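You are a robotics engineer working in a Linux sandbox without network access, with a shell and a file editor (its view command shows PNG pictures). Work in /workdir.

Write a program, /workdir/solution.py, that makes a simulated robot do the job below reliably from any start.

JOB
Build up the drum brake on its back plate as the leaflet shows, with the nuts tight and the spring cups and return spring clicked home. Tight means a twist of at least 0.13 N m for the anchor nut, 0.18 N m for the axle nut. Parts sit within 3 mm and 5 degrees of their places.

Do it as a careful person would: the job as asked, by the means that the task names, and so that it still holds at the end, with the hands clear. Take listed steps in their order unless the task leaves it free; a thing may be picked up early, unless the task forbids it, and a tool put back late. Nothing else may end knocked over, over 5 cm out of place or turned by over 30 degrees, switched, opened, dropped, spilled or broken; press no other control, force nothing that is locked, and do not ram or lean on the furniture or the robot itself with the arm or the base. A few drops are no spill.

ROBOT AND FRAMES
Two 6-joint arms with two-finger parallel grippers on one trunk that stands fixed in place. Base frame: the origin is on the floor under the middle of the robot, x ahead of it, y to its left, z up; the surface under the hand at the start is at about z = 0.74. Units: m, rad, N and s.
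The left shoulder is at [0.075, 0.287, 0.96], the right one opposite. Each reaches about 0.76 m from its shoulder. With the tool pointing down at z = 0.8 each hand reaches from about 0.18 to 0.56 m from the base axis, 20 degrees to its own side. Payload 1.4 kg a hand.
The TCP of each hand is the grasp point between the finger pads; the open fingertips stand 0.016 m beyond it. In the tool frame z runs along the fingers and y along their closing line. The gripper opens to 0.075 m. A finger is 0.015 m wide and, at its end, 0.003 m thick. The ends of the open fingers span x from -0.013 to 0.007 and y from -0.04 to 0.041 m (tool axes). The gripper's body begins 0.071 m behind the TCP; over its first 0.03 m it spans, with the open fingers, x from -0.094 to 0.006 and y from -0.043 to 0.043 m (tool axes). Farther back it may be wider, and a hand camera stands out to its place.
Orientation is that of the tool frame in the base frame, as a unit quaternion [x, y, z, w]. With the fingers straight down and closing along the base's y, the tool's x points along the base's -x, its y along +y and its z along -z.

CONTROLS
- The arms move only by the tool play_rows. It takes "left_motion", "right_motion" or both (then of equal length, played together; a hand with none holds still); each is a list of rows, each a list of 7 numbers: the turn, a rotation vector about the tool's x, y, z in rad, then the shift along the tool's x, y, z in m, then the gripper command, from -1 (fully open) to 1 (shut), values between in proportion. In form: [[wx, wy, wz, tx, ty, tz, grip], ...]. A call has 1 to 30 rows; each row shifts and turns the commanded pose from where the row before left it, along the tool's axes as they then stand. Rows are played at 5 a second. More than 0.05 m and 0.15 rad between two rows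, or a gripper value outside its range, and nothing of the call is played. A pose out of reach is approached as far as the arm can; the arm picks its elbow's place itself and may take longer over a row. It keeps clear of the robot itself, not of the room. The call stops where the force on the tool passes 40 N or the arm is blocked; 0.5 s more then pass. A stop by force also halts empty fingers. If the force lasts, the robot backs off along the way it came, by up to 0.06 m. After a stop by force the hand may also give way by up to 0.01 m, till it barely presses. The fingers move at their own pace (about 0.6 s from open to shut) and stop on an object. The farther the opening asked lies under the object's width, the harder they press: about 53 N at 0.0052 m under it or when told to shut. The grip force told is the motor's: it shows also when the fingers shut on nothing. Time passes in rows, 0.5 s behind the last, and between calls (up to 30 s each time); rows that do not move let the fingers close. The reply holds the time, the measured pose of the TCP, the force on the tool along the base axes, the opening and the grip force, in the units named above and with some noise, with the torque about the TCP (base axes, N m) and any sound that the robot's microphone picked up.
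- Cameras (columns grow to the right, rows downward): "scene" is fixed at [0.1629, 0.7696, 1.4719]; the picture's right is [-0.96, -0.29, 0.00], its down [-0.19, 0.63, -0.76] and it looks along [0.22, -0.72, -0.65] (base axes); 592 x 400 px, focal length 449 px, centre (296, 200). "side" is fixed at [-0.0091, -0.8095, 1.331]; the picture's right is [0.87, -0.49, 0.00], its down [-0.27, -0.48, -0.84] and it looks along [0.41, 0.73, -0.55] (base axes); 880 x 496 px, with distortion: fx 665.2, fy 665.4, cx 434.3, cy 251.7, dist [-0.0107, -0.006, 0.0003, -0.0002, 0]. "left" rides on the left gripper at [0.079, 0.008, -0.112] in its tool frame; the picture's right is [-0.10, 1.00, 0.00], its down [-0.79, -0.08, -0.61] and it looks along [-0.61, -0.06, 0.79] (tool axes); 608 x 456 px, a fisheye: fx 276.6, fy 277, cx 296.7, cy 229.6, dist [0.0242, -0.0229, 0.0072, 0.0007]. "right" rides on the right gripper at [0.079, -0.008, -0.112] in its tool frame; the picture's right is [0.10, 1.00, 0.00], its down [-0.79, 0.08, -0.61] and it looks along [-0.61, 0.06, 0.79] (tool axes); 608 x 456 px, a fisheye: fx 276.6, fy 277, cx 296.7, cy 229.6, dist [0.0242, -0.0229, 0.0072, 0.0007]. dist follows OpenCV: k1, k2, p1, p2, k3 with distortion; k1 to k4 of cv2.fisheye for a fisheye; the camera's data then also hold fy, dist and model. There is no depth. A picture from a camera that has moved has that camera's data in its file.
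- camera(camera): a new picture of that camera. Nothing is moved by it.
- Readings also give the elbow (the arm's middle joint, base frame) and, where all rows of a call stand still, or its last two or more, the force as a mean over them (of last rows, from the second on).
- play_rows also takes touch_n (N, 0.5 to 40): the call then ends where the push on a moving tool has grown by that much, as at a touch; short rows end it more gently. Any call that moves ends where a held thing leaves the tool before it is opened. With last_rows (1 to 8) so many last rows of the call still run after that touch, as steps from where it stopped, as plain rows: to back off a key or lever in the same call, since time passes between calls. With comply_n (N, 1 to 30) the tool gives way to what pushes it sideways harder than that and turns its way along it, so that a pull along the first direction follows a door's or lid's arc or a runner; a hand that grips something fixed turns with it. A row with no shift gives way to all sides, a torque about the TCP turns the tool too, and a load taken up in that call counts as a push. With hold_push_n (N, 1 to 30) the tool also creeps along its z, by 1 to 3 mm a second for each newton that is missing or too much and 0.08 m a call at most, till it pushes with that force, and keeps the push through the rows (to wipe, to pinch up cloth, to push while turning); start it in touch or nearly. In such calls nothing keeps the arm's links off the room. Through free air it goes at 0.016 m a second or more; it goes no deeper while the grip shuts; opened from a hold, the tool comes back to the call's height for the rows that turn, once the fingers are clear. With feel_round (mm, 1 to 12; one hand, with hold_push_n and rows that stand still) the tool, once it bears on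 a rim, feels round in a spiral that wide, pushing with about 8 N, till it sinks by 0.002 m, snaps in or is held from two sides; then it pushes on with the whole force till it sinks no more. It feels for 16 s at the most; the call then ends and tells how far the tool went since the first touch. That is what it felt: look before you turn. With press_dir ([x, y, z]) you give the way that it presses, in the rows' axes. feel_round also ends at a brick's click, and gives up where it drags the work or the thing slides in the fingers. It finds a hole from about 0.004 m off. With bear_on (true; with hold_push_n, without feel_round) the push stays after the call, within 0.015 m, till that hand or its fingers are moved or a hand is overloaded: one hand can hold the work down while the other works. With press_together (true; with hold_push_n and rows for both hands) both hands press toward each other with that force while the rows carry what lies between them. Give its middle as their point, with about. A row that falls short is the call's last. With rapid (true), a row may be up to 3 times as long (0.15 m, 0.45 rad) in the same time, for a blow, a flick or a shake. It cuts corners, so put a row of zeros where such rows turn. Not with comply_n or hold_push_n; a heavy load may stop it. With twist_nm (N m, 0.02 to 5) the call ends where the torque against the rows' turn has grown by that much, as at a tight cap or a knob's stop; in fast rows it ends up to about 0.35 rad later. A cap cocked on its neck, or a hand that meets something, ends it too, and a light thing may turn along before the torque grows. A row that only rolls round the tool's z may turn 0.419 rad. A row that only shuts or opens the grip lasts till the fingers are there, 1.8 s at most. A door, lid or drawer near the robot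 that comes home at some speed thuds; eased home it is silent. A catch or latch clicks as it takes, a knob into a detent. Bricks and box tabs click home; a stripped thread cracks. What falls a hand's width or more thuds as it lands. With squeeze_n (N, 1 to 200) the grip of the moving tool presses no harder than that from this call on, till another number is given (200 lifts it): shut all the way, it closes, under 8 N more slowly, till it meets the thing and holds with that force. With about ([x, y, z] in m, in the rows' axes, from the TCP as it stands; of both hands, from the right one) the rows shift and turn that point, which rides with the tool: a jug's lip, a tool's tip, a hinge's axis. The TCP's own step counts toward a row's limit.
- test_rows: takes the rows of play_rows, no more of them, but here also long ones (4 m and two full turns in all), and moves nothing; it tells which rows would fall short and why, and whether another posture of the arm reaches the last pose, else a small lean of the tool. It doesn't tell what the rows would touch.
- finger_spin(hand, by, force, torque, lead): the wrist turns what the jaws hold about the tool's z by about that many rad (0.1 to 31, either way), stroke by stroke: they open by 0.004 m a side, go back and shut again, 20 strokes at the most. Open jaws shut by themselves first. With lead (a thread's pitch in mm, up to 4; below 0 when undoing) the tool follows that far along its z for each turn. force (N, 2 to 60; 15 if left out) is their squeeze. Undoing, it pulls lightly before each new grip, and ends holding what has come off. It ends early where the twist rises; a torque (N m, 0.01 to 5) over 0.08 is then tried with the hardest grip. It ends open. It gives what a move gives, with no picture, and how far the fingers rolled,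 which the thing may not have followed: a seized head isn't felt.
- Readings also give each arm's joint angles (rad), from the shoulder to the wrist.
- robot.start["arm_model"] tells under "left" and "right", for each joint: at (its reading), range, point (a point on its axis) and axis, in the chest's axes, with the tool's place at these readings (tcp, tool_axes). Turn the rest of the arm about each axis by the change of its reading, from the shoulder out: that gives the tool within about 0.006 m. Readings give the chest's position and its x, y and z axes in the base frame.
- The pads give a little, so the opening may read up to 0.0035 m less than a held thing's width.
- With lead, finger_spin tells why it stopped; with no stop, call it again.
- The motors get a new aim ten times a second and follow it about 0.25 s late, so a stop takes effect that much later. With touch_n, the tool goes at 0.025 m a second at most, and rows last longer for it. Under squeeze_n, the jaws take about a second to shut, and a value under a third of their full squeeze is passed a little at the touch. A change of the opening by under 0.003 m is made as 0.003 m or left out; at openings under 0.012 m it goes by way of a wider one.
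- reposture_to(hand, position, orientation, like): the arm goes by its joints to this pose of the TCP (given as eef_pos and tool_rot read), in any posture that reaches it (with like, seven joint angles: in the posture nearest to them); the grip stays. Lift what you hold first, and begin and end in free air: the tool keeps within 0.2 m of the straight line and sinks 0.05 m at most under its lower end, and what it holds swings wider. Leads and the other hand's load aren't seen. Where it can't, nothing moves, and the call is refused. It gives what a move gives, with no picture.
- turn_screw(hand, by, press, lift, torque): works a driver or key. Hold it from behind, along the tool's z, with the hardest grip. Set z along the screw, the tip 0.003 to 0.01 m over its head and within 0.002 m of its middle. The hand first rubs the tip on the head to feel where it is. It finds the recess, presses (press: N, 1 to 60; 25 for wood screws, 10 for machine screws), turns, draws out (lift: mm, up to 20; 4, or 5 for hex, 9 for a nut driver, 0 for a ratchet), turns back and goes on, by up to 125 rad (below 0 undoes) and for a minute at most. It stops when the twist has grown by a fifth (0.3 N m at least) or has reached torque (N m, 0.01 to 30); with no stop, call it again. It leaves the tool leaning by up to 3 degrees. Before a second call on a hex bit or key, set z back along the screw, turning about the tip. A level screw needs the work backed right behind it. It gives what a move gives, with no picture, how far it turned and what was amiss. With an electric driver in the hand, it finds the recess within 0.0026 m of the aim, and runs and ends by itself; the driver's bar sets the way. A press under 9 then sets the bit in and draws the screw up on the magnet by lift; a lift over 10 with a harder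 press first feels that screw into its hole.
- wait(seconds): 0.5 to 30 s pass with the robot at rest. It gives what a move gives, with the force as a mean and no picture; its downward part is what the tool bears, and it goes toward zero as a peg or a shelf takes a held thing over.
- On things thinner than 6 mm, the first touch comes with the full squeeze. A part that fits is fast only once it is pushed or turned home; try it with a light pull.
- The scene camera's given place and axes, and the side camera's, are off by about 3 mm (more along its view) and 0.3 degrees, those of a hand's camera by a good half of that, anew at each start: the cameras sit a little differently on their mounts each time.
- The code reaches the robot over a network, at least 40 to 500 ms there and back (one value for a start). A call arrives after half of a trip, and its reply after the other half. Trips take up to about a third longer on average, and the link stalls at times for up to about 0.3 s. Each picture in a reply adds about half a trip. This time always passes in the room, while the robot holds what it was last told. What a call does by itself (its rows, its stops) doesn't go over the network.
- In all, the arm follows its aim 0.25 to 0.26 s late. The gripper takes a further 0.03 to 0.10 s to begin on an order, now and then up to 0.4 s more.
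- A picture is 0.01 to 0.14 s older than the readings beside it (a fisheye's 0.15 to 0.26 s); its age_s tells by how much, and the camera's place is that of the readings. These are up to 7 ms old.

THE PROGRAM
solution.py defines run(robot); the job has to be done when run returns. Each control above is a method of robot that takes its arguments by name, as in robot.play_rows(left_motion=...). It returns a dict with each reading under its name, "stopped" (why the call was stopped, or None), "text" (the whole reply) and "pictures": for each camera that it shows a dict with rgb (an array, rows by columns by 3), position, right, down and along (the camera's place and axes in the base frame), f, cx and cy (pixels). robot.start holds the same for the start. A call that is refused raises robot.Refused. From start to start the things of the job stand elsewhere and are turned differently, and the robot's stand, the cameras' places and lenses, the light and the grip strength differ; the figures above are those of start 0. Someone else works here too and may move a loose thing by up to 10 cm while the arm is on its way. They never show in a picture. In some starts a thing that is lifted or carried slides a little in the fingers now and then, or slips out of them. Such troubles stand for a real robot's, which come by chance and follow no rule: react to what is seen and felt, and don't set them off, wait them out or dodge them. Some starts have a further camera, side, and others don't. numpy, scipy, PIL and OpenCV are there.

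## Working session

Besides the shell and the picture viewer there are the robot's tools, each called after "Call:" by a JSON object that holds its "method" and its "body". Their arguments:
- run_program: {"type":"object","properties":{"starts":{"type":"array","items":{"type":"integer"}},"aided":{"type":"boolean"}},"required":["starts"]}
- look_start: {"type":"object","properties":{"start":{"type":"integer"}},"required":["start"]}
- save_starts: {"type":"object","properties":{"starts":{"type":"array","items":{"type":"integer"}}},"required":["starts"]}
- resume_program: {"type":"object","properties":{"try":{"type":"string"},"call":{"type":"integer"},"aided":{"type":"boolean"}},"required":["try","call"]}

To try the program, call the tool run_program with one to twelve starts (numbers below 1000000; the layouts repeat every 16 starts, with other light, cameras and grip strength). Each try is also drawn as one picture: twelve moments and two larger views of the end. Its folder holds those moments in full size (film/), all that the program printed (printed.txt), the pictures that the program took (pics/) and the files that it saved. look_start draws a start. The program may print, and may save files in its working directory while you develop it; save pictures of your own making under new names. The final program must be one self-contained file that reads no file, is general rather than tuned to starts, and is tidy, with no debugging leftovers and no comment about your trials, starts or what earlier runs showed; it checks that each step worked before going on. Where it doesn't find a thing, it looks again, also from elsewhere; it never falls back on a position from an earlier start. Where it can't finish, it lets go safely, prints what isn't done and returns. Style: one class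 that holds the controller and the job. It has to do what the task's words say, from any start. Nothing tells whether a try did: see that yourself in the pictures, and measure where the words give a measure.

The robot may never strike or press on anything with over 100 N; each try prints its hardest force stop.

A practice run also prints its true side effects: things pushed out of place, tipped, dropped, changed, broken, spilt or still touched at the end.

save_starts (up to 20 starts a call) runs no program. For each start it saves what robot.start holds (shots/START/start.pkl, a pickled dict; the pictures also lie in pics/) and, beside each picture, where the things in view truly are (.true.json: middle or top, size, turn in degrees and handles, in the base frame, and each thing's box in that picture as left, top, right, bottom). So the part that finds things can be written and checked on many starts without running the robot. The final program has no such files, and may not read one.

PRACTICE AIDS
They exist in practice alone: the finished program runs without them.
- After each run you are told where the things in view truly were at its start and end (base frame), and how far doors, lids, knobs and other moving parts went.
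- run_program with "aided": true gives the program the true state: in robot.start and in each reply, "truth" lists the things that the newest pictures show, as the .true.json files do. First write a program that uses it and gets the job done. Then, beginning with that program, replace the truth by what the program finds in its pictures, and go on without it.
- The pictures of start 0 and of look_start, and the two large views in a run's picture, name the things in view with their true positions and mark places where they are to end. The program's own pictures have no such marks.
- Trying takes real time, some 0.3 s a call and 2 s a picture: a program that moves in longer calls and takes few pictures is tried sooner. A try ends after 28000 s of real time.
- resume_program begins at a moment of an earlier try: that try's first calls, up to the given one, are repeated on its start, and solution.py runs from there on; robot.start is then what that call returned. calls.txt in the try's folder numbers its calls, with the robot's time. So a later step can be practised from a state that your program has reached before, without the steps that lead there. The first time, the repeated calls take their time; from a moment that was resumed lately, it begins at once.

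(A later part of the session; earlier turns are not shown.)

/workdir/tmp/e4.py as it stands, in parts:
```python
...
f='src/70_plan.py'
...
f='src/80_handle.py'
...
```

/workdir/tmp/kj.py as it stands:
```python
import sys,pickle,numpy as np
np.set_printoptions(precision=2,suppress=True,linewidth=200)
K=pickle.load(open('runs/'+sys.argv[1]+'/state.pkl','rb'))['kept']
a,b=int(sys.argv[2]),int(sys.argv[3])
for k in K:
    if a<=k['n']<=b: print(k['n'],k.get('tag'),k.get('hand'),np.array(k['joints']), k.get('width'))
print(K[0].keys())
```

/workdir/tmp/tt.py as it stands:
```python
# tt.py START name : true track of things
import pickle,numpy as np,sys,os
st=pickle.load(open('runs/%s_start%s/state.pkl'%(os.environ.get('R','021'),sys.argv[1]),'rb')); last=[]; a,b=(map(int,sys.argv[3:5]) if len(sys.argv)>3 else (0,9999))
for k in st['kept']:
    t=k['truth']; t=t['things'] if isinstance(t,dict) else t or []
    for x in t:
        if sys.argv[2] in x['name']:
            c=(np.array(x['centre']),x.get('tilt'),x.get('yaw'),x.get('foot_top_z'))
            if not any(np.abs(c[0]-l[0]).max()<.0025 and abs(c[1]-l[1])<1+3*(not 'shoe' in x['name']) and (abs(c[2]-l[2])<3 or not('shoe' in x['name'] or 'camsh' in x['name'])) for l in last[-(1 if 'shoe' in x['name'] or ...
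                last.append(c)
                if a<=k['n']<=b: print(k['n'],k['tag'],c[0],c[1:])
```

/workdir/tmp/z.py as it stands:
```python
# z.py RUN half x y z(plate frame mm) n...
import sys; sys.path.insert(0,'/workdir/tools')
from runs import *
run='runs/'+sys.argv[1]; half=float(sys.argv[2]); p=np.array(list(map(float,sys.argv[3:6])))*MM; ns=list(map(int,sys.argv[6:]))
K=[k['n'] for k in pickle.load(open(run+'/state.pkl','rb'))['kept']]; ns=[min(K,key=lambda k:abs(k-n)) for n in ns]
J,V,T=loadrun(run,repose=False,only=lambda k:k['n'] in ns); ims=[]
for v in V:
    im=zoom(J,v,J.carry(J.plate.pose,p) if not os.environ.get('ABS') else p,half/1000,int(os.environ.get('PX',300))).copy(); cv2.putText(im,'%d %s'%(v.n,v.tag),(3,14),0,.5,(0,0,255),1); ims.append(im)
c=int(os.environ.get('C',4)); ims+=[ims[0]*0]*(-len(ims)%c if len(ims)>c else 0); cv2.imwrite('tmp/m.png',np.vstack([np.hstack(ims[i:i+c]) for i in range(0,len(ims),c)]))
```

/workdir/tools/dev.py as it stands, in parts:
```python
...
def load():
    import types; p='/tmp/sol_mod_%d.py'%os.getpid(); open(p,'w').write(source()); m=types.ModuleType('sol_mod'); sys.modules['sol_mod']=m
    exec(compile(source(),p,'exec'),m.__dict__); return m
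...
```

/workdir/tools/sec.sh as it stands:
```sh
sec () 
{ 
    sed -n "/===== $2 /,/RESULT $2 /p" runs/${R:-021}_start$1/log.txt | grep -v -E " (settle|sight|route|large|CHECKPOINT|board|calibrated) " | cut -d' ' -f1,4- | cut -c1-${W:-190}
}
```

```bash
cd /workdir; export OMP_NUM_THREADS=1 OPENBLAS_NUM_THREADS=1; . tools/sec.sh; R=026 W=150 sec 104 6 | grep -v -E " (stock|located|wiggled|spring) " | head -150;  R=026 python tmp/tt.py 104 "roller" | head -30
```

```text
438 ===== 6 roller
443 inspected roller [0.4385 0.3394 0.7468] 0 0.71 roller/0:0.71 roller/90:0.25 cup/180:0.24
443 plan roller ('left', 0.97, 51) False
447 resight roller 0.268 [-2.02 1.56 -0.08]
451 shut left 20.7 19.8 51
453 held roller [0.37 0.32 0.20 0.23 0.01 0.30] [-0.72 0.01 0.40 0.04 0.13 -0.05]
458 held roller [0.24 0.15 0.07 0.12 -0.02 0.13] [0.07 0.04 0.83 -0.01 4.23 0.02]
458 offset [0.47 1.68 20.68]
463 held roller [0.22 0.18 0.05 0.10 -0.10 0.06] [-0.54 0.05 0.22 0.04 0.34 -0.04]
463 offset [-0.30 -1.01 4.31]
465 touched [-6.07 7.38 -11.06] [0.2453 -0.9695 -0]
466 swept [-3.40 3.26 -13.06]
467 lowered [-7.66 6.39 -0.47] 0.5
474 held roller [0.26 0.21 0.12 0.09 0.01 0.06] [-0.65 -0.05 0.26 0.01 0.40 -0.02]
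477 touched [-6.25 4.08 -10.79] [0.9695 0.2453 -0]
478 swept [2.90 9.52 -19.24]
479 lowered [2.89 11.68 -2.52] 0.5
481 held roller [0.20 0.15 0.07 0.05 -0.05 0.12] [-0.67 -0.02 0.19 0.01 0.51 -0.02]
486 pecked [-5.30 3.45 -12.41]
487 lowered [-7.28 5.80 -0.16] 0.5
494 held roller [0.24 0.19 0.11 0.12 -0.02 0.08] [-0.40 -0.02 -0.10 0.07 0.37 -0.08]
497 touched [-5.46 3.98 -11.12] [0.9695 0.2453 -0]
498 swept [2.64 9.52 -18.83]
499 lowered [2.39 7.95 -4.89] 0.5
506 held roller [0.22 0.18 0.11 0.10 -0.09 0.13] [-0.66 0.30 0.25 -0.08 0.40 0.11]
508 touched [-7.04 6.99 -11.12] [0.2453 -0.9695 -0]
509 swept [-2.91 3.39 -13.01]
510 lowered [-6.75 8.91 0.27] 0.5
512 held roller [0.19 0.12 0.03 0.05 -0.04 0.03] [0.05 0.02 0.44 -0.03 3.99 0.05]
515 touched [-6.29 6.60 -11.54] [0.9695 0.2453 -0]
516 swept [3.09 12.24 -18.47]
517 lowered [2.39 13.76 -4.19] 0.5
519 held roller [0.21 0.14 0.06 0.09 -0.01 0.13] [-0.48 0.04 1.18 -0.06 4.12 0.09]
523 pecked [-6.59 4.55 -12.91]
524 lowered [-6.26 6.27 -0.22] 0.5
531 held roller [0.20 0.11 0.06 0.06 -0.03 0.05] [-0.44 -0.01 1.16 -0.05 4.26 0.06]
535 pecked [-4.66 3.97 -13.14]
536 lowered [-7.52 4.54 -0.45] 0.5
543 held roller [0.24 0.23 0.12 0.12 -0.06 0.14] [-0.44 0.10 1.17 -0.07 4.17 0.10]
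543 PUT False
549 held roller [0.21 0.16 0.06 0.07 0.05 0.04] [-0.56 -0.02 1.38 0.01 3.11 -0.01]
562 inspected roller [0.3897 -0.1649 0.747] 1.71e-06 0.67 roller/0:0.67 anchor nut/0:0.25 anchor nut/0:0.23
562 plan roller ('right', 0.93, 45) False
567 resight roller 0.531 [0.15 -1.31 1.00]
573 shut right 20.7 19.6 51
575 held roller [0.53 0.48 0.39 0.25 0.12 0.25] [0.36 0.22 2.73 -0.05 -0.41 0.06]
581 held roller [0.20 0.25 0.13 0.20 0.05 0.14] [0.16 0.05 0.17 -0.09 -0.30 0.09]
581 offset [-26.51 -7.07 -14.52]
582 stopped stopped in row 3 (right hand): the arm was blocked (hand on something outside); the commanded pose is now the measured one
583 held roller [0.28 0.23 0.13 0.23 0.09 0.12] [-0.65 0.22 0.54 -0.00 1.50 0.01]
583 offset [-41.73 -5.66 -22.72]
586 touched [-5.00 -6.38 -0.36] [0.0105 0.9999 -0]
587 swept [3.09 -3.50 3.77]
588 lowered [-10.77 -8.10 5.03] 2
590 held roller [0.24 0.19 0.06 0.14 0.03 0.04] [-0.48 0.25 1.06 -0.11 0.18 0.12]
593 touched [-6.52 -0.94 -0.70] [0.9999 -0.0105 0]
594 swept [17.01 -4.73 -4.09]
595 stopped stopped in row 3 (right hand): the force on the tool passed its limit at 40 N (the readings are from after the stop); the commanded pose i
595 lowered [23.84 -1.66 7.34] 2
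596 REACH rm can: row 1 (row 1: the arm is stretched; short by 0.003 m and 0.017 rad)
596 stopped stopped in row 2 (right hand): the force on the tool passed its limit at 40 N (the readings are from after the stop); the commanded pose i
597 held roller [0.12 0.07 0.08 0.11 0.07 0.08] [-0.18 0.21 0.47 -0.12 1.05 0.13]
600 pecked [2.12 -0.10 -1.83]
601 lowered [5.61 0.39 15.28] 2
602 stopped stopped in row 4 (right hand): the arm was blocked; the commanded pose is now the measured one
603 held roller [0.07 0.02 -0.02 0.05 -0.03 -0.04] [-0.95 -0.04 -0.32 -0.09 0.40 0.09]
606 touched [-8.47 1.99 -9.57] [0.9999 -0.0105 0]
607 swept [25.73 -5.29 2.09]
608 stopped stopped in row 3 (right hand): the force on the tool passed its limit at 40 N (the readings are from after the stop); the commanded pose i
608 lowered [29.04 0.86 10.72] 2
609 stopped stopped in row 4 (right hand): the force on the tool passed its limit at 40 N (the readings are from after the stop); the commanded pose i
609 PUT False
614 REACH rm can: row 2 (row 2: the arm would meet the robot's body; short by 0.007 m and 0.017 rad)
614 stopped stopped in row 3 (right hand): the arm was blocked; the commanded pose is now the measured one
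615 held roller [0.08 0.05 0.04 0.12 -0.09 0.02] [0.10 0.18 -0.28 -0.11 0.64 0.16]
618 stopped stopped in row 17 (right hand): the arm was blocked; the commanded pose is now the measured one
630 inspected cup [0.3492 -0.0612 0.7454] 1.21e-06 0.547 cup/0:0.55 cup/180:0.44 cup/180:0.44
640 inspected cup [0.4021 -0.3353 0.7568] 0 0.62 cup/0:0.61 cup/180:0.40 anchor nut/0:0.30
645 inspected anchor nut [0.5775 0.3826 0.7454] 0 0.634 anchor nut/0:0.63 cup/180:0.38 cup/180:0.38
698 inspected roller [0.5248 -0.2154 0.7506] 90 0.439 roller/90:0.42 anchor nut/90:0.20 cup/90:0.20
698 plan roller ('right', 0.88, 45) True
702 resight roller 0.286 [1.31 11.36 0.39]
708 shut right 20.7 19.6 51.1
714 held roller [0.00 0.54 0.30 0.55 0.21 0.54] [2.00 -0.13 -3.21 -0.03 0.74 -0.06]
723 inspected roller [0.3746 -0.1252 0.7464] 0 0.712 roller/0:0.70 anchor nut/0:0.26 anchor nut/0:0.26
723 plan roller ('left', 0.74, 52) False
728 resight roller 0.22 [-2.17 -1.72 -0.06]
731 shut left 20.7 19.8 50.3
733 held roller [0.29 0.23 0.15 0.13 0.03 0.07] [-0.77 -0.01 0.83 -0.03 2.86 0.03]
739 held roller [0.28 0.23 0.08 0.12 -0.10 0.09] [-0.29 0.00 0.14 -0.09 2.89 0.13]
739 offset [-0.20 1.66 19.96]
741 held roller [0.27 0.22 0.07 0.10 -0.05 0.06] [-0.41 -0.01 0.33 -0.07 2.95 0.10]
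741 offset [-0.45 -0.70 4.20]
743 touched [-4.98 6.45 -11.43] [0.2496 -0.9683 -0]
744 swept [-3.73 5.21 -13.38]
745 lowered [-5.52 7.02 -0.68] 2
752 held roller [0.27 0.22 0.10 0.04 -0.08 -0.05] [-0.72 0.03 0.70 -0.12 2.98 0.18]
754 touched [-7.36 5.51 -11.57] [0.9683 0.2496 -0]
755 swept [4.42 11.70 -17.10]
756 lowered [3.36 13.44 -2.40] 2
758 held roller [0.26 0.21 0.08 0.14 -0.09 0.25] [-0.42 0.01 0.33 -0.08 2.94 0.11]
760 pecked [-5.04 4.03 -13.26]
761 lowered [-6.21 7.49 -0.64] 2
768 held roller [0.30 0.25 0.09 0.17 -0.11 0.14] [-0.43 -0.01 0.35 -0.09 2.91 0.13]
770 touched [-5.38 5.78 -11.21] [0.9683 0.2496 -0]
771 swept [2.73 10.03 -18.66]
772 lowered [3.50 7.58 -5.74] 2
777 PUT True
781 check roller [0.07 -0.077 -0.0084 0.0171 -0.0594] [12.53 -5.70 1.08] [-0.0001 -0.0005 0]
785 check roller [-0.0265 -0.046 -0.0401 -0.0161 -0.0412] [-1.10 0.27 8.06] [0.0046 -0.0053 -0]
785   TRUE cam roller [2.62 5.13 -20.59] 180 69
785 NOT SEATED
864 inspected anchor nut [0.5179 -0.3715 0.7568] 1.91e-06 0.738 anchor nut/0:0.72 cup/180:0.42 cup/180:0.42
873 inspected washer [0.3791 -0.2881 0.7626] 0 0.723 washer/0:0.72 cup/90:0.01 anchor nut/90:0.00
928 inspected anchor nut [0.5773 0.3826 0.7456] 0 0.617 anchor nut/0:0.62 cup/180:0.41 cup/180:0.40
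933 inspected cup [0.402 -0.3372 0.7567] 1.71e-06 0.601 cup/0:0.60 cup/180:0.46 cup/180:0.46
934 stopped stopped in row 29 (right hand): the force on the tool passed its limit at 40 N (the readings are from after the stop); the commanded pose 
937 inspected cup [0.3487 -0.0617 0.7452] 1.21e-06 0.509 cup/0:0.51 cup/180:0.43 cup/180:0.43
947 inspected washer [0.3789 -0.287 0.7628] 1.71e-06 0.711 washer/0:0.71 cup/0:0.01 cup/90:-0.00
947 RESULT 6 roller False 1510
4 survey [0.439 0.341 0.747] (0, -39.0, [0.74, 0.754])
4 survey [ 0.521 -0.215  0.75 ] (90, 178.0, [0.736, 0.765])
453 mount roller [0.438 0.341 0.785] (0, -39.0, [0.778, 0.792])
458 mount roller [ 0.606 -0.044  0.85 ] (1, -40.0, [0.842, 0.857])
463 mount roller [ 0.606 -0.046  0.833] (5, -40.0, [0.825, 0.841])
474 mount roller [ 0.608 -0.032  0.841] (1, -40.0, [0.834, 0.848])
481 mount roller [ 0.612 -0.035  0.839] (1, -40.0, [0.832, 0.846])
494 mount roller [ 0.6   -0.035  0.832] (0, -40.0, [0.825, 0.839])
506 mount roller [ 0.609 -0.038  0.831] (0, -40.0, [0.824, 0.838])
519 mount roller [ 0.608 -0.031  0.827] (3, -39.0, [0.819, 0.835])
531 mount roller [ 0.603 -0.029  0.827] (3, -39.0, [0.819, 0.835])
543 mount roller [ 0.607 -0.034  0.831] (3, -39.0, [0.824, 0.839])
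549 set down roller [ 0.391 -0.166  0.768] (4, -24.0, [0.76, 0.776])
549 set down roller [ 0.521 -0.215  0.75 ] (90, 178.0, [0.736, 0.765])
560 inspect roller [ 0.386 -0.17   0.747] (0, -26.0, [0.74, 0.754])
575 mount roller [ 0.392 -0.162  0.762] (4, -26.0, [0.754, 0.77])
581 mount roller [ 0.56  -0.056  0.814] (7, 123.0, [0.805, 0.822])
581 mount roller [ 0.521 -0.215  0.75 ] (90, 178.0, [0.736, 0.765])
583 mount roller [ 0.543 -0.056  0.799] (11, 124.0, [0.79, 0.809])
590 mount roller [ 0.591 -0.055  0.851] (3, 126.0, [0.843, 0.859])
597 mount roller [ 0.6   -0.056  0.82 ] (5, 126.0, [0.812, 0.828])
597 mount roller [ 0.521 -0.215  0.75 ] (90, 178.0, [0.736, 0.765])
603 mount roller [ 0.581 -0.054  0.825] (2, 126.0, [0.818, 0.832])
615 set down roller [ 0.437 -0.127  0.816] (1, 65.0, [0.809, 0.823])
624 inspect roller [ 0.463 -0.103  0.801] (90, 102.0, [0.786, 0.815])
624 inspect roller [ 0.521 -0.215  0.75 ] (90, 178.0, [0.736, 0.765])
714 set down roller [ 0.375 -0.13   0.774] (169, 159.0, [0.764, 0.783])
721 inspect roller [ 0.37  -0.128  0.747] (180, 161.0, [0.74, 0.754])
723 inspect roller [ 0.463 -0.103  0.801] (90, 102.0, [0.786, 0.815])
733 mount roller [ 0.369 -0.125  0.782] (179, 161.0, [0.775, 0.789])
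```

```bash
cd /workdir; export OMP_NUM_THREADS=1 OPENBLAS_NUM_THREADS=1; python tmp/kj.py 026_start104 430 600 | cut -c1-100; PX=330 python tmp/z.py 026_start104 45 82 22 30 420 436 438 463 474 581 583 785; R=026 python tmp/tt.py 104 "shoe" | tail -8;  R=026 python tmp/tt.py 104 "plate" | tail -4; grep -E "located|MOVED" runs/026_start104/log.txt | sed -n 10,45p | cut -c1-80
```

```text
436 square cam right [ 0.41  0.98  0.64  1.02  1.34 -0.53] 0.0745
438 square cam right [0.52 0.91 0.89 0.66 2.07 0.7 ] 0.0745
441 inspect roller left [-0.17  0.67  1.67  0.64  1.66  0.66] 0.0748
443 inspect roller left [-0.03  0.67  1.67  0.64  1.47 -0.58] 0.0748
447 take roller left [-0.4   0.72  1.79  0.77  0.69 -1.76] 0.0389
453 mount roller left [-0.41  0.69  1.79  0.82  0.68 -1.76] 0.0198
458 mount roller left [ 0.43  1.21  0.59  0.63  0.89 -0.6 ] 0.0196
463 mount roller left [ 0.42  1.14  0.84  0.38  0.84 -0.57] 0.0196
474 mount roller left [ 0.41  1.15  0.74  0.53  0.88 -0.62] 0.0196
481 mount roller left [ 0.41  1.19  0.68  0.56  0.88 -0.62] 0.0196
494 mount roller left [ 0.42  1.13  0.82  0.48  0.88 -0.62] 0.0196
506 mount roller left [ 0.41  1.21  0.65  0.57  0.88 -0.62] 0.0196
512 mount roller left [ 0.42  1.13  0.82  0.48  0.88 -0.6 ] 0.0196
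519 mount roller left [ 0.39  1.14  0.86  0.39  0.83 -0.59] 0.0196
531 mount roller left [ 0.39  1.11  0.91  0.37  0.83 -0.59] 0.0196
543 mount roller left [ 0.4   1.12  0.88  0.37  0.83 -0.58] 0.0196
549 set down roller left [ 0.94  0.84  1.66 -0.25  1.47 -0.02] 0.0196
560 inspect roller right [ 0.46  0.27  2.23  0.19  1.41 -0.56] 0.0745
562 inspect roller right [0.6  0.2  2.35 0.08 2.01 0.85] 0.0741
567 take roller right [0.75 0.54 2.02 0.62 2.38 1.91] 0.0375
575 mount roller right [0.74 0.53 2.03 0.56 2.36 1.9 ] 0.0196
581 mount roller right [ 0.33  1.11  0.73  0.9   0.88 -1.08] 0.0196
583 mount roller right [ 0.33  1.12  0.74  0.94  0.85 -1.09] 0.0196
590 mount roller right [ 0.3   1.04  0.74  0.83  0.85 -1.14] 0.0196
597 mount roller right [ 0.28  1.12  0.73  0.73  0.78 -1.14] 0.0196
dict_keys(['n', 'hand', 'joints', 'lag', 'width', 'pose', 'tag', 'held', 'grip', 'grasp', 'local', '
1442 mount steady spring [ 0.503 -0.014  0.807] (0, -90.0, [0.79, 0.824])
1442 mount steady spring [ 0.506 -0.135  0.807] (0, -90.0, [0.79, 0.824])
1445 mount steady spring [ 0.503 -0.014  0.807] (0, -90.0, [0.79, 0.824])
1445 mount steady spring [ 0.506 -0.135  0.807] (0, -90.0, [0.79, 0.824])
1460 check steady spring [ 0.503 -0.014  0.807] (0, -90.0, [0.79, 0.824])
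1460 check steady spring [ 0.506 -0.136  0.807] (0, -90.0, [0.79, 0.824])
1463 check steady spring [ 0.503 -0.014  0.807] (0, -90.0, [0.79, 0.824])
1463 check steady spring [ 0.506 -0.136  0.807] (0, -90.0, [0.79, 0.824])
214 576 965 located 0.425 [0.5397 -0.0918 0.2161]
231 623 999 located 0.394 [0.7765 -0.5856 -0.0295]
236 639 1010 located 0.368 [0.8667 -0.5565 0.0605]
254 694 1067 located 0.272 [1.48 -0.00 -0.04]
256 697 1070 located 0.361 [0.8115 0.2055 0.0726]
258 701 1074 located 0.291 [0.7503 0.5191 0.0637]
271 740 1104 located 0.232 [-0.435 0.4677 0.1294]
276 756 1122 located 0.261 [0.07 2.07 0.04]
295 815 1184 located 0.305 [-0.51 2.12 -0.03]
359 973 1378 located 0.311 [1.07 1.11 0.12]
361 978 1382 located 0.294 [1.79 0.74 -0.00]
377 1024 1440 located 0.286 [0.97 0.593 0.0389]
399 1093 1489 located 0.296 [2.99 0.41 0.22]
402 1101 1496 located 0.303 [4.24 0.13 -0.12]
417 1139 1540 located 0.255 [3.78 -0.71 -0.06]
421 1148 1550 located 0.312 [3.90 3.25 -0.11]
425 1160 1567 located 0.262 [20.36 8.79 -1.37]
425 1160 1567 PLATE MOVED
581 1645 2135 located 0.201 [0.66 -3.06 1.82]
590 1672 2174 located 0.236 [-6.89 -5.35 2.08]
1110 3145 3808 located 0.397 [-20.80 -9.36 0.87]
1110 3145 3808 PLATE MOVED
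1112 3151 3816 located 0.398 [-0.473 0.8713 0.2135]
1125 3184 3867 located 0.328 [-0.2224 0.4076 0.074]
1139 3225 3898 located 0.285 [1.64 2.21 1.43]
1141 3229 3903 located 0.284 [2.28 2.92 1.35]
1154 3261 3951 located 0.268 [0.93 1.34 1.87]
1156 3269 3957 located 0.293 [0.17 3.51 0.59]
1168 3306 3996 located 0.33 [2.46 0.48 1.12]
1181 3348 4038 located 0.361 [1.88 0.31 0.59]
1194 3390 4078 located 0.339 [1.84 0.51 1.09]
1207 3433 4120 located 0.345 [1.94 0.53 1.19]
1220 3475 4164 located 0.348 [1.64 1.46 1.23]
1235 3536 4260 located 0.385 [2.13 1.38 0.21]
1276 3665 4383 located 0.32 [2.08 2.57 0.70]
1278 3669 4387 located 0.309 [2.66 2.36 0.82]
```

View /workdir/tmp/m.png

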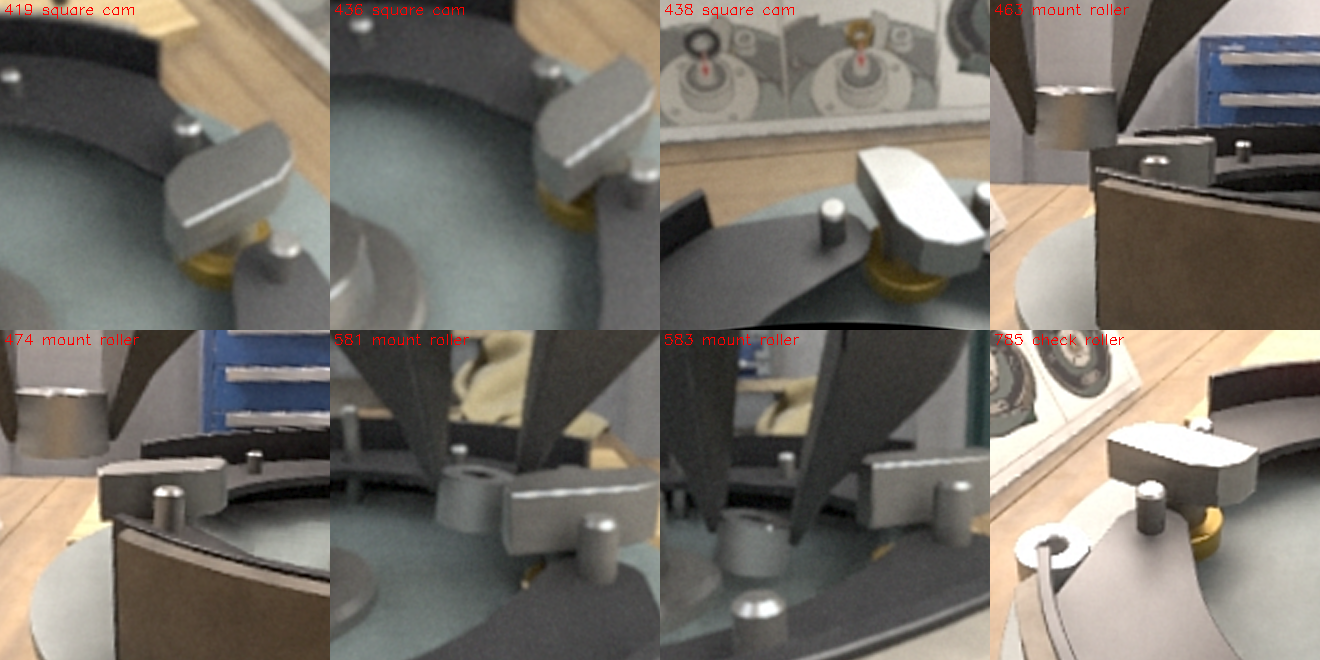

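```bash
cd /workdir; grep -B1 "PLATE MOVED" runs/0*/log.txt | grep located | cut -c1-120; grep -n "def sight_plate" -A42 src/40_calib.py; for s in 96 97 100 101 102 103 104 105 106 108 109 110; do grep located runs/026_start$s/log.txt | awk '{print $5}' | sort -n | awk '{a[NR]=$1} END {print NR, a[1], a[int(NR/10)], a[int(NR/2)], a[NR]}'; done; sed -n '/^423 /,/^426 /p' runs/026_start104/log.txt | cut -c1-150
```

```text
runs/018_start59/log.txt-543 1552 2930 located 0.225 [6.55 -2.36 -0.40]
runs/018_start59/log.txt-659 1904 3524 located 0.209 [-6.74 3.10 0.50]
runs/019_start51/log.txt-164 484 1255 located 0.422 [6.41 0.14 -0.11]
runs/019_start51/log.txt-173 512 1303 located 0.394 [-6.39 -0.62 0.01]
runs/019_start54/log.txt-269 792 1747 located 0.322 [26.59 -15.44 -2.02]
runs/020_start65/log.txt-665 1945 3580 located 0.363 [0.81 -1.47 2.40]
runs/020_start68/log.txt-418 1271 3089 located 0.222 [-0.90 0.96 1.86]
runs/020_start68/log.txt-511 1576 3625 located 0.221 [1.15 -0.19 -2.40]
runs/020_start68/log.txt-767 2261 4626 located 0.241 [0.55 0.76 2.01]
runs/020_start68/log.txt-1347 3874 7271 located 0.216 [-1.13 -1.21 -2.24]
runs/020_start69/log.txt-525 1510 2764 located 0.317 [-1.78 0.61 1.81]
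runs/020_start69/log.txt-632 1824 3361 located 0.299 [0.02 -1.59 -1.81]
runs/020_start69/log.txt-703 2047 3793 located 0.288 [1.22 3.07 1.94]
runs/020_start69/log.txt-1084 3154 5555 located 0.303 [-0.19 -0.51 -2.06]
runs/020_start70/log.txt-147 464 1109 located 0.401 [8.95 -7.34 0.12]
runs/020_start70/log.txt-166 521 1195 located 0.371 [-9.18 6.56 -0.12]
runs/020_start72/log.txt-117 361 954 located 0.365 [5.34 3.69 -0.16]
runs/020_start72/log.txt-154 474 1124 located 0.4 [-6.50 -5.18 0.06]
runs/020_start72/log.txt-280 869 1689 located 0.324 [4.81 3.79 0.27]
runs/020_start72/log.txt-914 2727 4829 located 0.344 [6.62 4.40 -0.12]
runs/020_start72/log.txt-928 2752 4911 located 0.252 [14.63 14.33 2.55]
runs/020_start72/log.txt-935 2780 4972 located 0.378 [-25.06 -18.83 -2.18]
runs/020_start78/log.txt-117 381 998 located 0.381 [2.95 -6.23 -0.11]
runs/020_start78/log.txt-174 563 1271 located 0.412 [-0.87 6.41 0.48]
runs/021_start87/log.txt-789 2261 3816 located 0.343 [1.92 -0.70 -3.20]
runs/026_start104/log.txt-425 1160 1567 located 0.262 [20.36 8.79 -1.37]
runs/026_start104/log.txt-1110 3145 3808 located 0.397 [-20.80 -9.36 0.87]
39:    def sight_plate(self, view, span=0, others=(), boards=(), least=0.18):
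40-        """Fits a view's pose to the plate and what is mounted on it; a good fit is kept for the arm's model."""
41-        bodies = [self.plate, *self.mounted, *boards]
42-        edges = self.visible_edges(view, bodies, others)
43-        if edges.weights.sum() < 120:
44-            return None
45-        pose, starts = view.pose, [np.zeros(6)]
46-        if span:
47-            peaks = []
48-            for roll in np.arange(-(span // 15), span // 15 + 1) * 2.5 * DEG:
49-                view.pose = pose @ self.frame(turn=(0, 0, -roll))
50-                for score, shift in self.best_shifts(view, self.visible_edges(view, bodies, others), span, 3):
51-                    peaks.append((score, np.r_[0, 0, 0, -shift[1] / view.lens.fy, shift[0] / view.lens.fx, roll]))
52-            view.pose, starts = pose, [start for _, start in sorted(peaks, key=lambda peak: -peak[0])[:1 + span // 8]]
53-        spread = np.repeat([2 * MM + span * 0.15 * MM, (0.4 + span * 0.08) * DEG], 3)
54-        reaches = (6, 4, 3, 2, 1.2, 0.8) if span else (2.5, 1.5, 1, 0.8)
55-        found = max((self.fit(bodies, [view], pose, spread, reaches, others, start) for start in starts), key=lambda fit: fit.score)
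56-        self.note("sight", view.hand.name, found.score, found.amount, found.state[:3] / MM, found.state[3:] / DEG)  #dev
57-        if found.score < least:
58-            return None
59-        scatter = np.linalg.inv(found.information + np.eye(6)) + np.diag(np.repeat([0.4 * MM, 0.08 * DEG], 3) ** 2)
60-        return Record(hand=view.hand, joints=view.joints, lag=view.lag, information=found.information, score=found.score,
61-                      camera=self.inverse(self.plate.pose) @ self.inverse(found.move) @ pose,
62-                      whiten=np.linalg.cholesky(np.linalg.inv(scatter)).T)
63-
64-    def calibrate_arms(self, sightings, free_plate):
65-        """Fits both arms' joint errors, and if asked the plate's place, to sightings of the plate."""
66-        now = np.r_[self.plate.pose[:3, 3], self.twist(self.plate.pose)[5]]
67-        mean = np.r_[ARM_MEAN, ARM_MEAN, np.r_[self.plate_guess, 0] if free_plate else now]
68-        spread = np.r_[ARM_SPREAD, ARM_SPREAD, np.array([0.008, 0.008, 0.003, 0.05]) * (1 if free_plate else 1e-4)]
69-
70-        def misfits(scaled):
71-            values, rows = mean + scaled * spread, []
72-            self.plate.pose = self.frame(values[-4:-1], (0, 0, values[-1]))
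73-            for hand, model in zip(self.hands, values[:-4].reshape(2, -1)):
74-                self.set_model(hand, model)
75-                own = [sighting for sighting in sightings if sighting.hand is hand]
76-                if own:
77-                    joints, lag = np.array([s.joints for s in own]), np.array([s.lag for s in own])
78-                    cameras = self.forward(hand, joints + self.joint_error(model, joints, lag)) @ hand.mount
79-                    gaps = np.linalg.inv(self.plate.pose @ np.array([s.camera for s in own])) @ cameras
80-                    gaps = np.c_[gaps[:, :3, 3], Rotation.from_matrix(gaps[:, :3, :3]).as_rotvec()]
81-                    rows.append(np.einsum("nij,nj->ni", np.array([s.whiten for s in own]), gaps))
87 0.259 0.294 0.373 0.475
94 0.212 0.278 0.342 0.459
139 0.191 0.209 0.264 0.472
98 0.187 0.209 0.3 0.521
90 0.2 0.26 0.327 0.481
92 0.205 0.254 0.321 0.478
58 0.201 0.253 0.328 0.483
105 0.206 0.232 0.306 0.422
104 0.191 0.273 0.347 0.471
25 0.195 0.23 0.296 0.446
101 0.191 0.241 0.298 0.47
121 0.183 0.238 0.299 0.481
423 1158 1560 settle right [-0.03 -0.91 4.45 -0.14 0.52 0.13] [-13.21 -8.06 -13.03]
424 1160 1564 stopped stopped in row 8 (right hand): the arm was blocked (hand on something outside); the commanded pose is now the measured one
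425 1160 1565 sight right 0.0401 1863 [-2.55 2.26 0.93] [-0.2408 0.5187 0.7866]
425 1160 1567 sight right 0.262 1934 [-12.83 11.63 5.93] [-0.96 -1.27 0.56]
425 1160 1567 located 0.262 [20.36 8.79 -1.37]
425 1160 1567 PLATE MOVED
426 1167 1571 settle right [0.18 -1.87 1.00 -1.83 0.29 0.09] [6.52 4.20 14.32]
```

```bash
cd /workdir; export OMP_NUM_THREADS=1; cat > tmp/se.py <<'E'
import pickle,numpy as np,re,glob
rows=[]
for d in sorted(glob.glob('runs/026_start*')):
    K=pickle.load(open(d+'/state.pkl','rb'))['kept']; N={k['n']:k for k in K}
    S={}
    for l in open(d+'/log.txt'):
        m=re.match(r'(\d+) \d+ \d+ settle (\w+) \[(.*?)\] \[(.*?)\]',l)
        if m: S[int(m[1])]=(m[2],np.array(m[3].split(),float),np.array(m[4].split(),float))
    for n,k in N.items():
        if k['tag'].split()[0] in('mount','take','square') and n-1 in S and S[n-1][0]==k['hand']:
            j=n-1; q=k['joints'][2]-np.radians(S[j][1][2]); c=0
            while j in S: rows.append((q,np.linalg.norm(S[j][2]),j==n-1,k['joints'][4],k['joints'][3])); j-=1
R=np.array(rows)
for a,b in zip((0,.5,.55,.6,.65,.7,.8,.9,1.1,1.5),(.5,.55,.6,.65,.7,.8,.9,1.1,1.5,3)):
    r=R[(R[:,0]>=a)&(R[:,0]<b)]; f=r[r[:,2]>0]
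    if len(f): print(a,b,len(f),'tries %.2f'%(len(r)/len(f)),'all med %.1f p90 %.1f'%(np.median(r[:,1]),np.percentile(r[:,1],90)),'last med %.1f p90 %.1f'%(np.median(f[:,1]),np.percentile(f[:,1],90)))
E
python tmp/se.py; . tools/sec.sh; R=026 W=150 sec 104 5 | grep -v -E " (stock|wiggled|spring) " | tail -32
```

```text
0 0.5 5 tries 3.00 all med 8.4 p90 13.9 last med 6.5 p90 18.4
0.5 0.55 5 tries 2.00 all med 4.4 p90 9.7 last med 2.6 p90 3.4
0.55 0.6 17 tries 2.47 all med 4.2 p90 9.0 last med 2.2 p90 3.5
0.6 0.65 48 tries 2.98 all med 6.1 p90 12.6 last med 2.5 p90 8.3
0.65 0.7 40 tries 2.65 all med 4.3 p90 11.6 last med 2.4 p90 5.4
0.7 0.8 87 tries 2.59 all med 4.5 p90 9.7 last med 2.3 p90 7.2
0.8 0.9 90 tries 2.00 all med 3.3 p90 7.4 last med 2.2 p90 3.1
0.9 1.1 98 tries 2.00 all med 3.3 p90 7.3 last med 1.9 p90 3.2
1.1 1.5 140 tries 2.01 all med 3.1 p90 7.3 last med 2.0 p90 2.9
1.5 3 182 tries 1.75 all med 2.6 p90 6.3 last med 1.8 p90 2.6
382 inspected camshaft [0.5812 0.1201 0.7772] 0 0.678 camshaft/0:0.68 camshaft/0:0.67 camshaft/2:0.60
382 plan camshaft ('right', 0.84, 60) False
388 resight camshaft 0.379 [-0.23 5.78 -0.83]
391 shut right 40.8 39.8 50.7
392 stopped stopped in row 10 (right hand): the arm was blocked; the commanded pose is now the measured one
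393 held camshaft [0.39 0.34 0.33 0.25 0.28 0.04] [-0.73 0.10 0.58 0.15 -1.22 -0.22]
399 located 0.296 [2.99 0.41 0.22]
399 held camshaft [0.35 0.30 0.29 0.18 0.11 0.09] [-0.97 0.16 0.67 0.09 -0.12 -0.13]
399 offset [-3.84 -0.86 24.78]
402 located 0.303 [4.24 0.13 -0.12]
402 held camshaft [0.20 0.15 0.18 0.12 0.14 0.05] [-1.03 0.17 0.81 0.01 -0.44 0.03]
402 offset [-2.21 1.02 4.72]
405 touched [-0.78 -2.10 0.77] [0.0888 0.9961 -0]
406 swept [-1.69 3.48 -23.10]
407 lowered [-0.82 3.26 4.67] 12
413 lowered [-0.49 3.46 -0.33] 0
413 PUT True
417 located 0.255 [3.78 -0.71 -0.06]
417 check camshaft [0.4068 0.3575 0.1403 0.0599 0.0496 0.026 -0.0413 -0.0608] [3.77 0.44 0.51] [-0.07 0.11 1.52]
417   TRUE flanged cam bush [-0.46 -0.06 -12.40] 0 -158
417   TRUE brake camshaft [-0.46 -1.06 -0.40] 0 -84
421 located 0.312 [3.90 3.25 -0.11]
421 cam 0.227 219 6.13 [1.50 -1.28 -0.43]
421   TRUE brake camshaft [-0.46 -1.06 -0.40] 0 -84
421 turn cam right 0.0419 33.9 20 9
424 stopped stopped in row 8 (right hand): the arm was blocked (hand on something outside); the commanded pose is now the measured one
425 located 0.262 [20.36 8.79 -1.37]
425 PLATE MOVED
431 shut right 33.9 0 8.5
435 stopped stopped in row 5 (right hand): the force on the tool passed its limit at 40 N (the readings are from after the stop); the commanded pose i
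438 SQUARE False
438 RESULT 5 camshaft True 174
```

```bash
cd /workdir; . tools/sec.sh; for i in 5 6 7 15; do R=026 W=150 sec 100 $i | grep -E "cam |turn cam|SQUARE|TRUE brake|plan|stopped|RESULT|shut" ; done; R=026 python tmp/tt.py 100 camshaft | tail -14
```

```text
262 plan camshaft ('right', 0.23, 48) False
272 shut right 18.6 18.2 55.4
303   TRUE flanged cam bush [-1.07 0.64 -12.71] 0 142
303   TRUE brake camshaft [-1.07 0.64 -0.71] 0 90
307 cam 0.303 189 -0.276 [0.188 0.0226 0.1727]
307   TRUE brake camshaft [-1.07 0.64 -0.71] 0 90
307 SQUARE True
307 RESULT 5 camshaft True 128
311 plan roller ('right', 1.64, 48) False
316 shut right 20.7 19.8 54.5
348   TRUE cam roller [-2.49 -0.16 -1.54] 0 81
348   TRUE brake camshaft [-1.49 -20.16 -17.54] 0 88
352 cam 0.33 186 -2.21 [0.5106 -0.2871 0.2136]
352   TRUE brake camshaft [-1.07 0.64 -0.71] 0 88
352 SQUARE True
352 RESULT 6 roller True 129
357 plan roller ('left', 0.63, 40) True
366 shut left 20.7 19.8 55.2
382 plan roller ('right', 1.78, 55) False
395 plan roller ('right', 1.6, 49) False
401 shut right 20.7 19.6 55.5
422   TRUE cam roller [-1.00 -4.10 -1.17] 0 -86
422   TRUE brake camshaft [-1.00 21.90 -17.17] 0 86
426 cam 0.356 165 -3.57 [0.3537 0.1366 -0.0377]
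426   TRUE brake camshaft [-1.07 1.64 -0.71] 0 86
426 turn cam right 2.24 33.9 53.8 9
431 shut right 33.9 33.3 15.6
439 cam 0.33 163 35.3 [0.3657 -0.4011 -0.7072]
439   TRUE brake camshaft [-1.07 0.64 -0.71] 0 127
443 cam 0.3 185 35.4 [0.0246 -0.3046 -0.4198]
443   TRUE brake camshaft [-1.07 0.64 -0.71] 0 127
447 cam 0.299 185 35.7 [0.065 -0.1845 -0.2477]
447   TRUE brake camshaft [-1.07 0.64 -0.71] 0 127
451 cam 0.286 185 35.8 [0.4227 0.0713 -0.451]
451   TRUE brake camshaft [-1.07 0.64 -0.71] 0 127
455 cam 0.312 184 35.3 [0.2145 -0.041 -0.3574]
455   TRUE brake camshaft [-1.07 0.64 -0.71] 0 127
455 SQUARE False
455 RESULT 7 roller True 334
1262 plan return spring ('right', 1.35, 40) False
1269 shut right 12.8 11.8 54.7
1284 stopped stopped in row 11 (right hand): the arm was blocked; the commanded pose is now the measured one
1285 stopped stopped in row 10 (right hand): the arm was blocked; the commanded pose is now the measured one
1305 stopped stopped in row 12 (right hand): the arm was blocked; the commanded pose is now the measured one
1317 stopped stopped in row 11 (right hand): the arm was blocked; the commanded pose is now the measured one
1318 stopped stopped in row 10 (right hand): the arm was blocked; the commanded pose is now the measured one
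1334 plan return spring ('right', 0.67, 40) False
1340 shut right 12.8 11.8 54.8
1362 cam 0.301 180 28.7 [0.9218 -0.9982 0.1499]
1362   TRUE brake camshaft [-1.07 0.64 -0.71] 0 119
1366 cam 0.271 180 28.3 [1.18 -1.09 -0.01]
1366   TRUE brake camshaft [-1.07 0.64 -0.71] 0 119
1370 cam 0.286 180 29.1 [0.70 -1.03 0.19]
1370   TRUE brake camshaft [-1.07 0.64 -0.71] 0 119
1374 cam 0.291 179 29.1 [0.88 -1.11 0.00]
1374   TRUE brake camshaft [-1.07 0.64 -0.71] 0 119
1378 cam 0.274 179 29.2 [0.83 -1.34 0.07]
1378   TRUE brake camshaft [-1.07 0.64 -0.71] 0 119
1382 cam 0.277 184 27.6 [0.90 -1.29 0.15]
1382   TRUE brake camshaft [-1.07 0.64 -0.71] 0 119
1382 SQUARE False
1382 RESULT 15 return spring True 348
4 survey [0.424 0.211 0.765] (0, 180.0, [0.74, 0.79])
274 mount camshaft [0.419 0.205 0.789] (2, 179.0, [0.763, 0.815])
280 mount camshaft [ 0.678 -0.078  0.836] (3, 90.0, [0.81, 0.862])
283 mount camshaft [ 0.688 -0.075  0.83 ] (0, 90.0, [0.805, 0.855])
299 check camshaft [ 0.687 -0.075  0.8  ] (0, 90.0, [0.775, 0.825])
422 check roller [ 0.687 -0.074  0.8  ] (0, 86.0, [0.775, 0.825])
437 square cam [ 0.687 -0.075  0.8  ] (0, 127.0, [0.775, 0.825])
513 check link [ 0.688 -0.075  0.8  ] (0, 120.0, [0.775, 0.825])
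```

```bash
cd /workdir; for s in 96 97 101 102 103 105 106; do echo "== $s: $(sed -n '/FINAL 0 /,$p' runs/026_start$s/log.txt | grep -v -E 'route|settle' | cut -d' ' -f4- | awk '/FINAL/{printf "\n%s:", $2; k=0; next} /TRUE/{ $1=""; printf "%s;", $0}' | grep -E '^(5|6|7|9|10|13|14|15|18):' | sed 's/brake //g; s/flanged cam bush[^;]*;//; s/anchor pin bush[^;]*;//' | cut -c1-110 | tr '\n' ' ')"; done; tail -3 runs/026_start96/printed.txt
```

```text
== 96: 5: camshaft [-0.3198 0.7695 -0.1574] 0 -90; 6: cam roller [-1.58 -0.15 -1.05] 0 173; 7: cam roller [-0.10 -0.69 -1.17] 180 156; 9: anchor nut [-0.3314 -0.309 -0.5574] 0 107; 10: 13: spring cup [-0.3624 -0.2702 -0.6074] 0 -8; 14: spring cup [-0.2771 -0.2703 -0.6074] 0 170; 15: 18: black axle washer [-0.32 -0.27 -9.36] 0 -47; 
== 97: 5:  camshaft [-0.05 1.79 0.24] 0 -90; 6: cam roller [-1.35 2.12 -0.81] 0 75; 7: cam roller [-1.65 3.57 -1.89] 0 160; 9: 10: anchor nut [-0.022 0.6269 -0.1605] 0 6; 13: spring cup [-1.13 0.71 -0.21] 0 -113; 14: spring cup [0.0416 0.7063 -0.2105] 0 -170; 15: 18: black axle washer [-1.05 -0.29 -8.96] 0 -62; 
== 101: 5: camshaft [0.63 1.06 -0.12] 0 90; 6: cam roller [-2.40 -3.73 0.08] 0 -116; 7: cam roller [0.46 -3.56 -1.14] 180 -34; 9: anchor nut [-0.4058 -0.1594 -0.5185] 0 -13; 10: 13: spring cup [-0.4917 -0.0519 -0.5685] 0 -141; 14: spring cup [-0.2553 -0.0521 -0.5685] 0 -144; 15: 18: black axle washer [-0.37 -1.05 -9.32] 0 31; 
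== 102: 5: camshaft [-0.04 1.16 -0.45] 0 89; 6: cam roller [-1.95 0.34 -1.16] 0 95; 7: cam roller [2.08 0.42 -1.32] 0 147; 9: anchor nut [-0.0742 -0.0763 -0.8502] 0 53; 10: 13: spring cup [-0.1682 0.0413 -0.9002] 0 74; 14: spring cup [0.0904 0.0411 -0.9002] 0 66; 15: 18: black axle washer [-1.04 0.04 -9.65] 0 29; 
== 103: 5: camshaft [-0.85 1.55 -0.87] 0 89; 6: cam roller [0.66 2.28 -2.27] 0 -172; 7: cam roller [-0.87 -1.06 -1.34] 0 24; 9: 10: anchor nut [-0.78 0.12 -1.27] 0 94; 13: spring cup [-1.08 0.33 -1.32] 0 142; 14: spring cup [-0.61 0.33 -1.32] 0 7; 15: 18: black axle washer [-1.85 0.33 -10.07] 0 29; 
== 105: 5:  camshaft [-1.55 -0.01 0.21] 0 -89; 6: cam roller [-1.01 1.09 -0.76] 0 -160; 7: cam roller [1.59 -4.49 -0.16] 0 -142; 9: 10: anchor nut [-0.5182 -0.2157 -0.1941] 0 34; 13: spring cup [-0.659 -0.115 0.7559] 0 -139; 14: spring cup [-0.4376 -0.1151 -0.2441] 0 132; 15: 18: black axle washer [-1.55 0.88 -8.99] 0 -60; 
== 106: 5: camshaft [-0.7691 0.2146 -0.5078] 0 90; 6: cam roller [-0.74 -1.22 -1.51] 0 112; 7: cam roller [-0.92 2.09 -1.68] 0 -129; 9: anchor nut [-0.787 0.0942 -0.9078] 0 -1; 10: 13: spring cup [-0.8345 0.1536 -0.9578] 0 112; 14: spring cup [-0.7037 0.1536 -0.9578] 0 29; 15: 18: black axle washer [-0.77 -0.85 -9.71] 0 -85; 
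```

```bash
cd /workdir; . tools/sec.sh; F='stock|located|wiggled|spring \[|held|offset|touched|swept|TRUE|resight'; R=026 W=130 sec 109 5 | grep -v -E " ($F) " | head -70; echo; R=026 W=130 sec 105 15 | grep -v -E " ($F) " | head -60
```

```text
266 ===== 5 camshaft
271 inspected camshaft [0.463 0.3054 0.7618] 86 0.38 camshaft/86:0.37 camshaft/70:0.30 camshaft/73:0.29
271 plan camshaft ('left', 0.77, 51) True
277 shut left 13 12.1 56
293 inspected camshaft [0.4193 0.0739 0.7495] 86 0.373 camshaft/86:0.37 camshaft/69:0.25 camshaft/73:0.22
293 plan camshaft ('left', 0.82, 40) True
300 shut left 13 12.5 56.3
314 inspected camshaft [0.4261 0.0826 0.7487] 86 0.389 camshaft/86:0.39 camshaft/71:0.23 camshaft/58:0.18
314 plan camshaft ('left', 1.54, -25) True
322 shut left 40.8 39.8 55.9
339 inspected camshaft [0.401 -0.1429 0.7666] 1.21e-06 0.62 camshaft/0:0.62 camshaft/0:0.62 camshaft/1:0.57
339 plan camshaft ('right', 0.19, 45) False
345 shut right 18.6 18.3 56.3
346 LOST camshaft 0
350 inspected camshaft [0.3994 -0.1116 0.7492] 86 0.325 camshaft/86:0.32 camshaft/80:0.23 camshaft/99:0.20
350 plan camshaft ('left', 1.31, 50) True
362 inspected camshaft [0.4 -0.1107 0.7477] 86 0.414 camshaft/86:0.41 camshaft/86:0.41 camshaft/87:0.34
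362 plan camshaft ('left', 2.31, 50) True
370 shut left 13 12.5 55.4
384 inspected camshaft [0.4231 0.0666 0.749] 86 0.386 camshaft/86:0.38 camshaft/65:0.19 cup/90:0.12
384 plan camshaft ('left', 3.13, 40) True
393 shut left 13 12.5 55.8
395 LOST camshaft 0
399 inspected camshaft [0.4067 0.0487 0.7496] 86 0.401 camshaft/86:0.40 camshaft/67:0.17 camshaft/66:0.17
399 plan camshaft ('right', 0.49, 15) True
409 shut right 13 12.5 51.7
424 inspected camshaft [0.4219 -0.3057 0.7627] 86 0.508 camshaft/86:0.51 camshaft/86:0.51 camshaft/85:0.47
424 plan camshaft ('right', 1.24, -20) True
431 shut right 40.8 39.8 56.4
446 inspected camshaft [0.4033 -0.1476 0.7669] 0 0.637 camshaft/0:0.63 camshaft/0:0.63 camshaft/1:0.59
446 plan camshaft ('right', 0.86, 45) False
452 shut right 18.6 18.3 55.5
467 lowered [-1.13 1.98 6.05] 12
473 lowered [-1.18 1.46 1.48] 10
473 PUT True
477 check camshaft [-0.04 0 -0.06 -0.06 -0.06 -0.06 -0.06 -0.06] [0 0 0] [0 0 0]
481 check camshaft [0.2799 0.3205 0.2356 -0.0575 0.0149 -0.0264 -0.0597 -0.0457] [0.1919 0.7951 -0.0609] [0.1531 -0.0253 -0.5226]
485 cam 0.353 184 -0.365 [-0.9251 -0.2368 0.2623]
485 SQUARE True
485 RESULT 5 camshaft True 693

895 ===== 15 return spring
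899 spring [2.24 -2.90 -11.90 -24.86 -11.61 -13.74 -13.71 -8.22 -2.60 -0.76 -6.33 -11.57 -8.25 -8.47 -4.66]
899 inspected return spring [0.4029 0.4694 0.748] 2 0.522 
899 plan return spring ('left', 0.48, 25) False
906 shut left 12.8 12.6 54.5
934 pecked [-0.16 -1.07 2.76]
965 pecked [-46.26 27.32 -10.90]
972 pecked [-54.14 26.12 -5.30]
974 PUT False
975 HEARD pop
990 spring [-0.93 3.09 -3.65 -10.57 -11.77 -9.47 -5.68 -3.55 -2.10 -6.78 -12.61 -14.09 -14.68 -12.78 -8.67]
990 inspected return spring [0.3539 0.0577 0.7467] 23.3 0.532 
990 plan return spring ('left', 0.79, -5) False
995 shut left 12.8 11.9 55.5
1007 press 7 [-1.67 2.25 0.37] False
1008 HEARD snap
1008 press 20 [1.19 2.04 -0.03] True
1009 press 3 [1.63 1.90 0.54] True
1009 PUT True
1012 check return spring [0.2988 0.3137 0.2805 0.0814] [0.4047 0.2647 -0.068] [0.0101 0.0084 0.7024]
1016 cam 0.345 181 15.2 [0.0324 -0.2092 0.1769]
1016 turn cam right 0.209 33.9 45 9
1026 shut right 33.9 23.4 10.8
1033 cam 0.363 172 36.9 [-0.51 -1.38 -1.22]
1033 turn cam left 0.974 40.5 50 8
1043 shut left 40.5 40.6 10
1052 cam 0.358 175 4.69 [-0.111 -0.2298 -0.3184]
1052 turn cam left 0.646 45.7 30 9
1058 shut left 45.7 45.5 14.5
1066 cam 0.42 161 0.475 [-0.8961 -0.8681 -0.7765]
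1066 SQUARE True
1066 RESULT 15 return spring True 555
```

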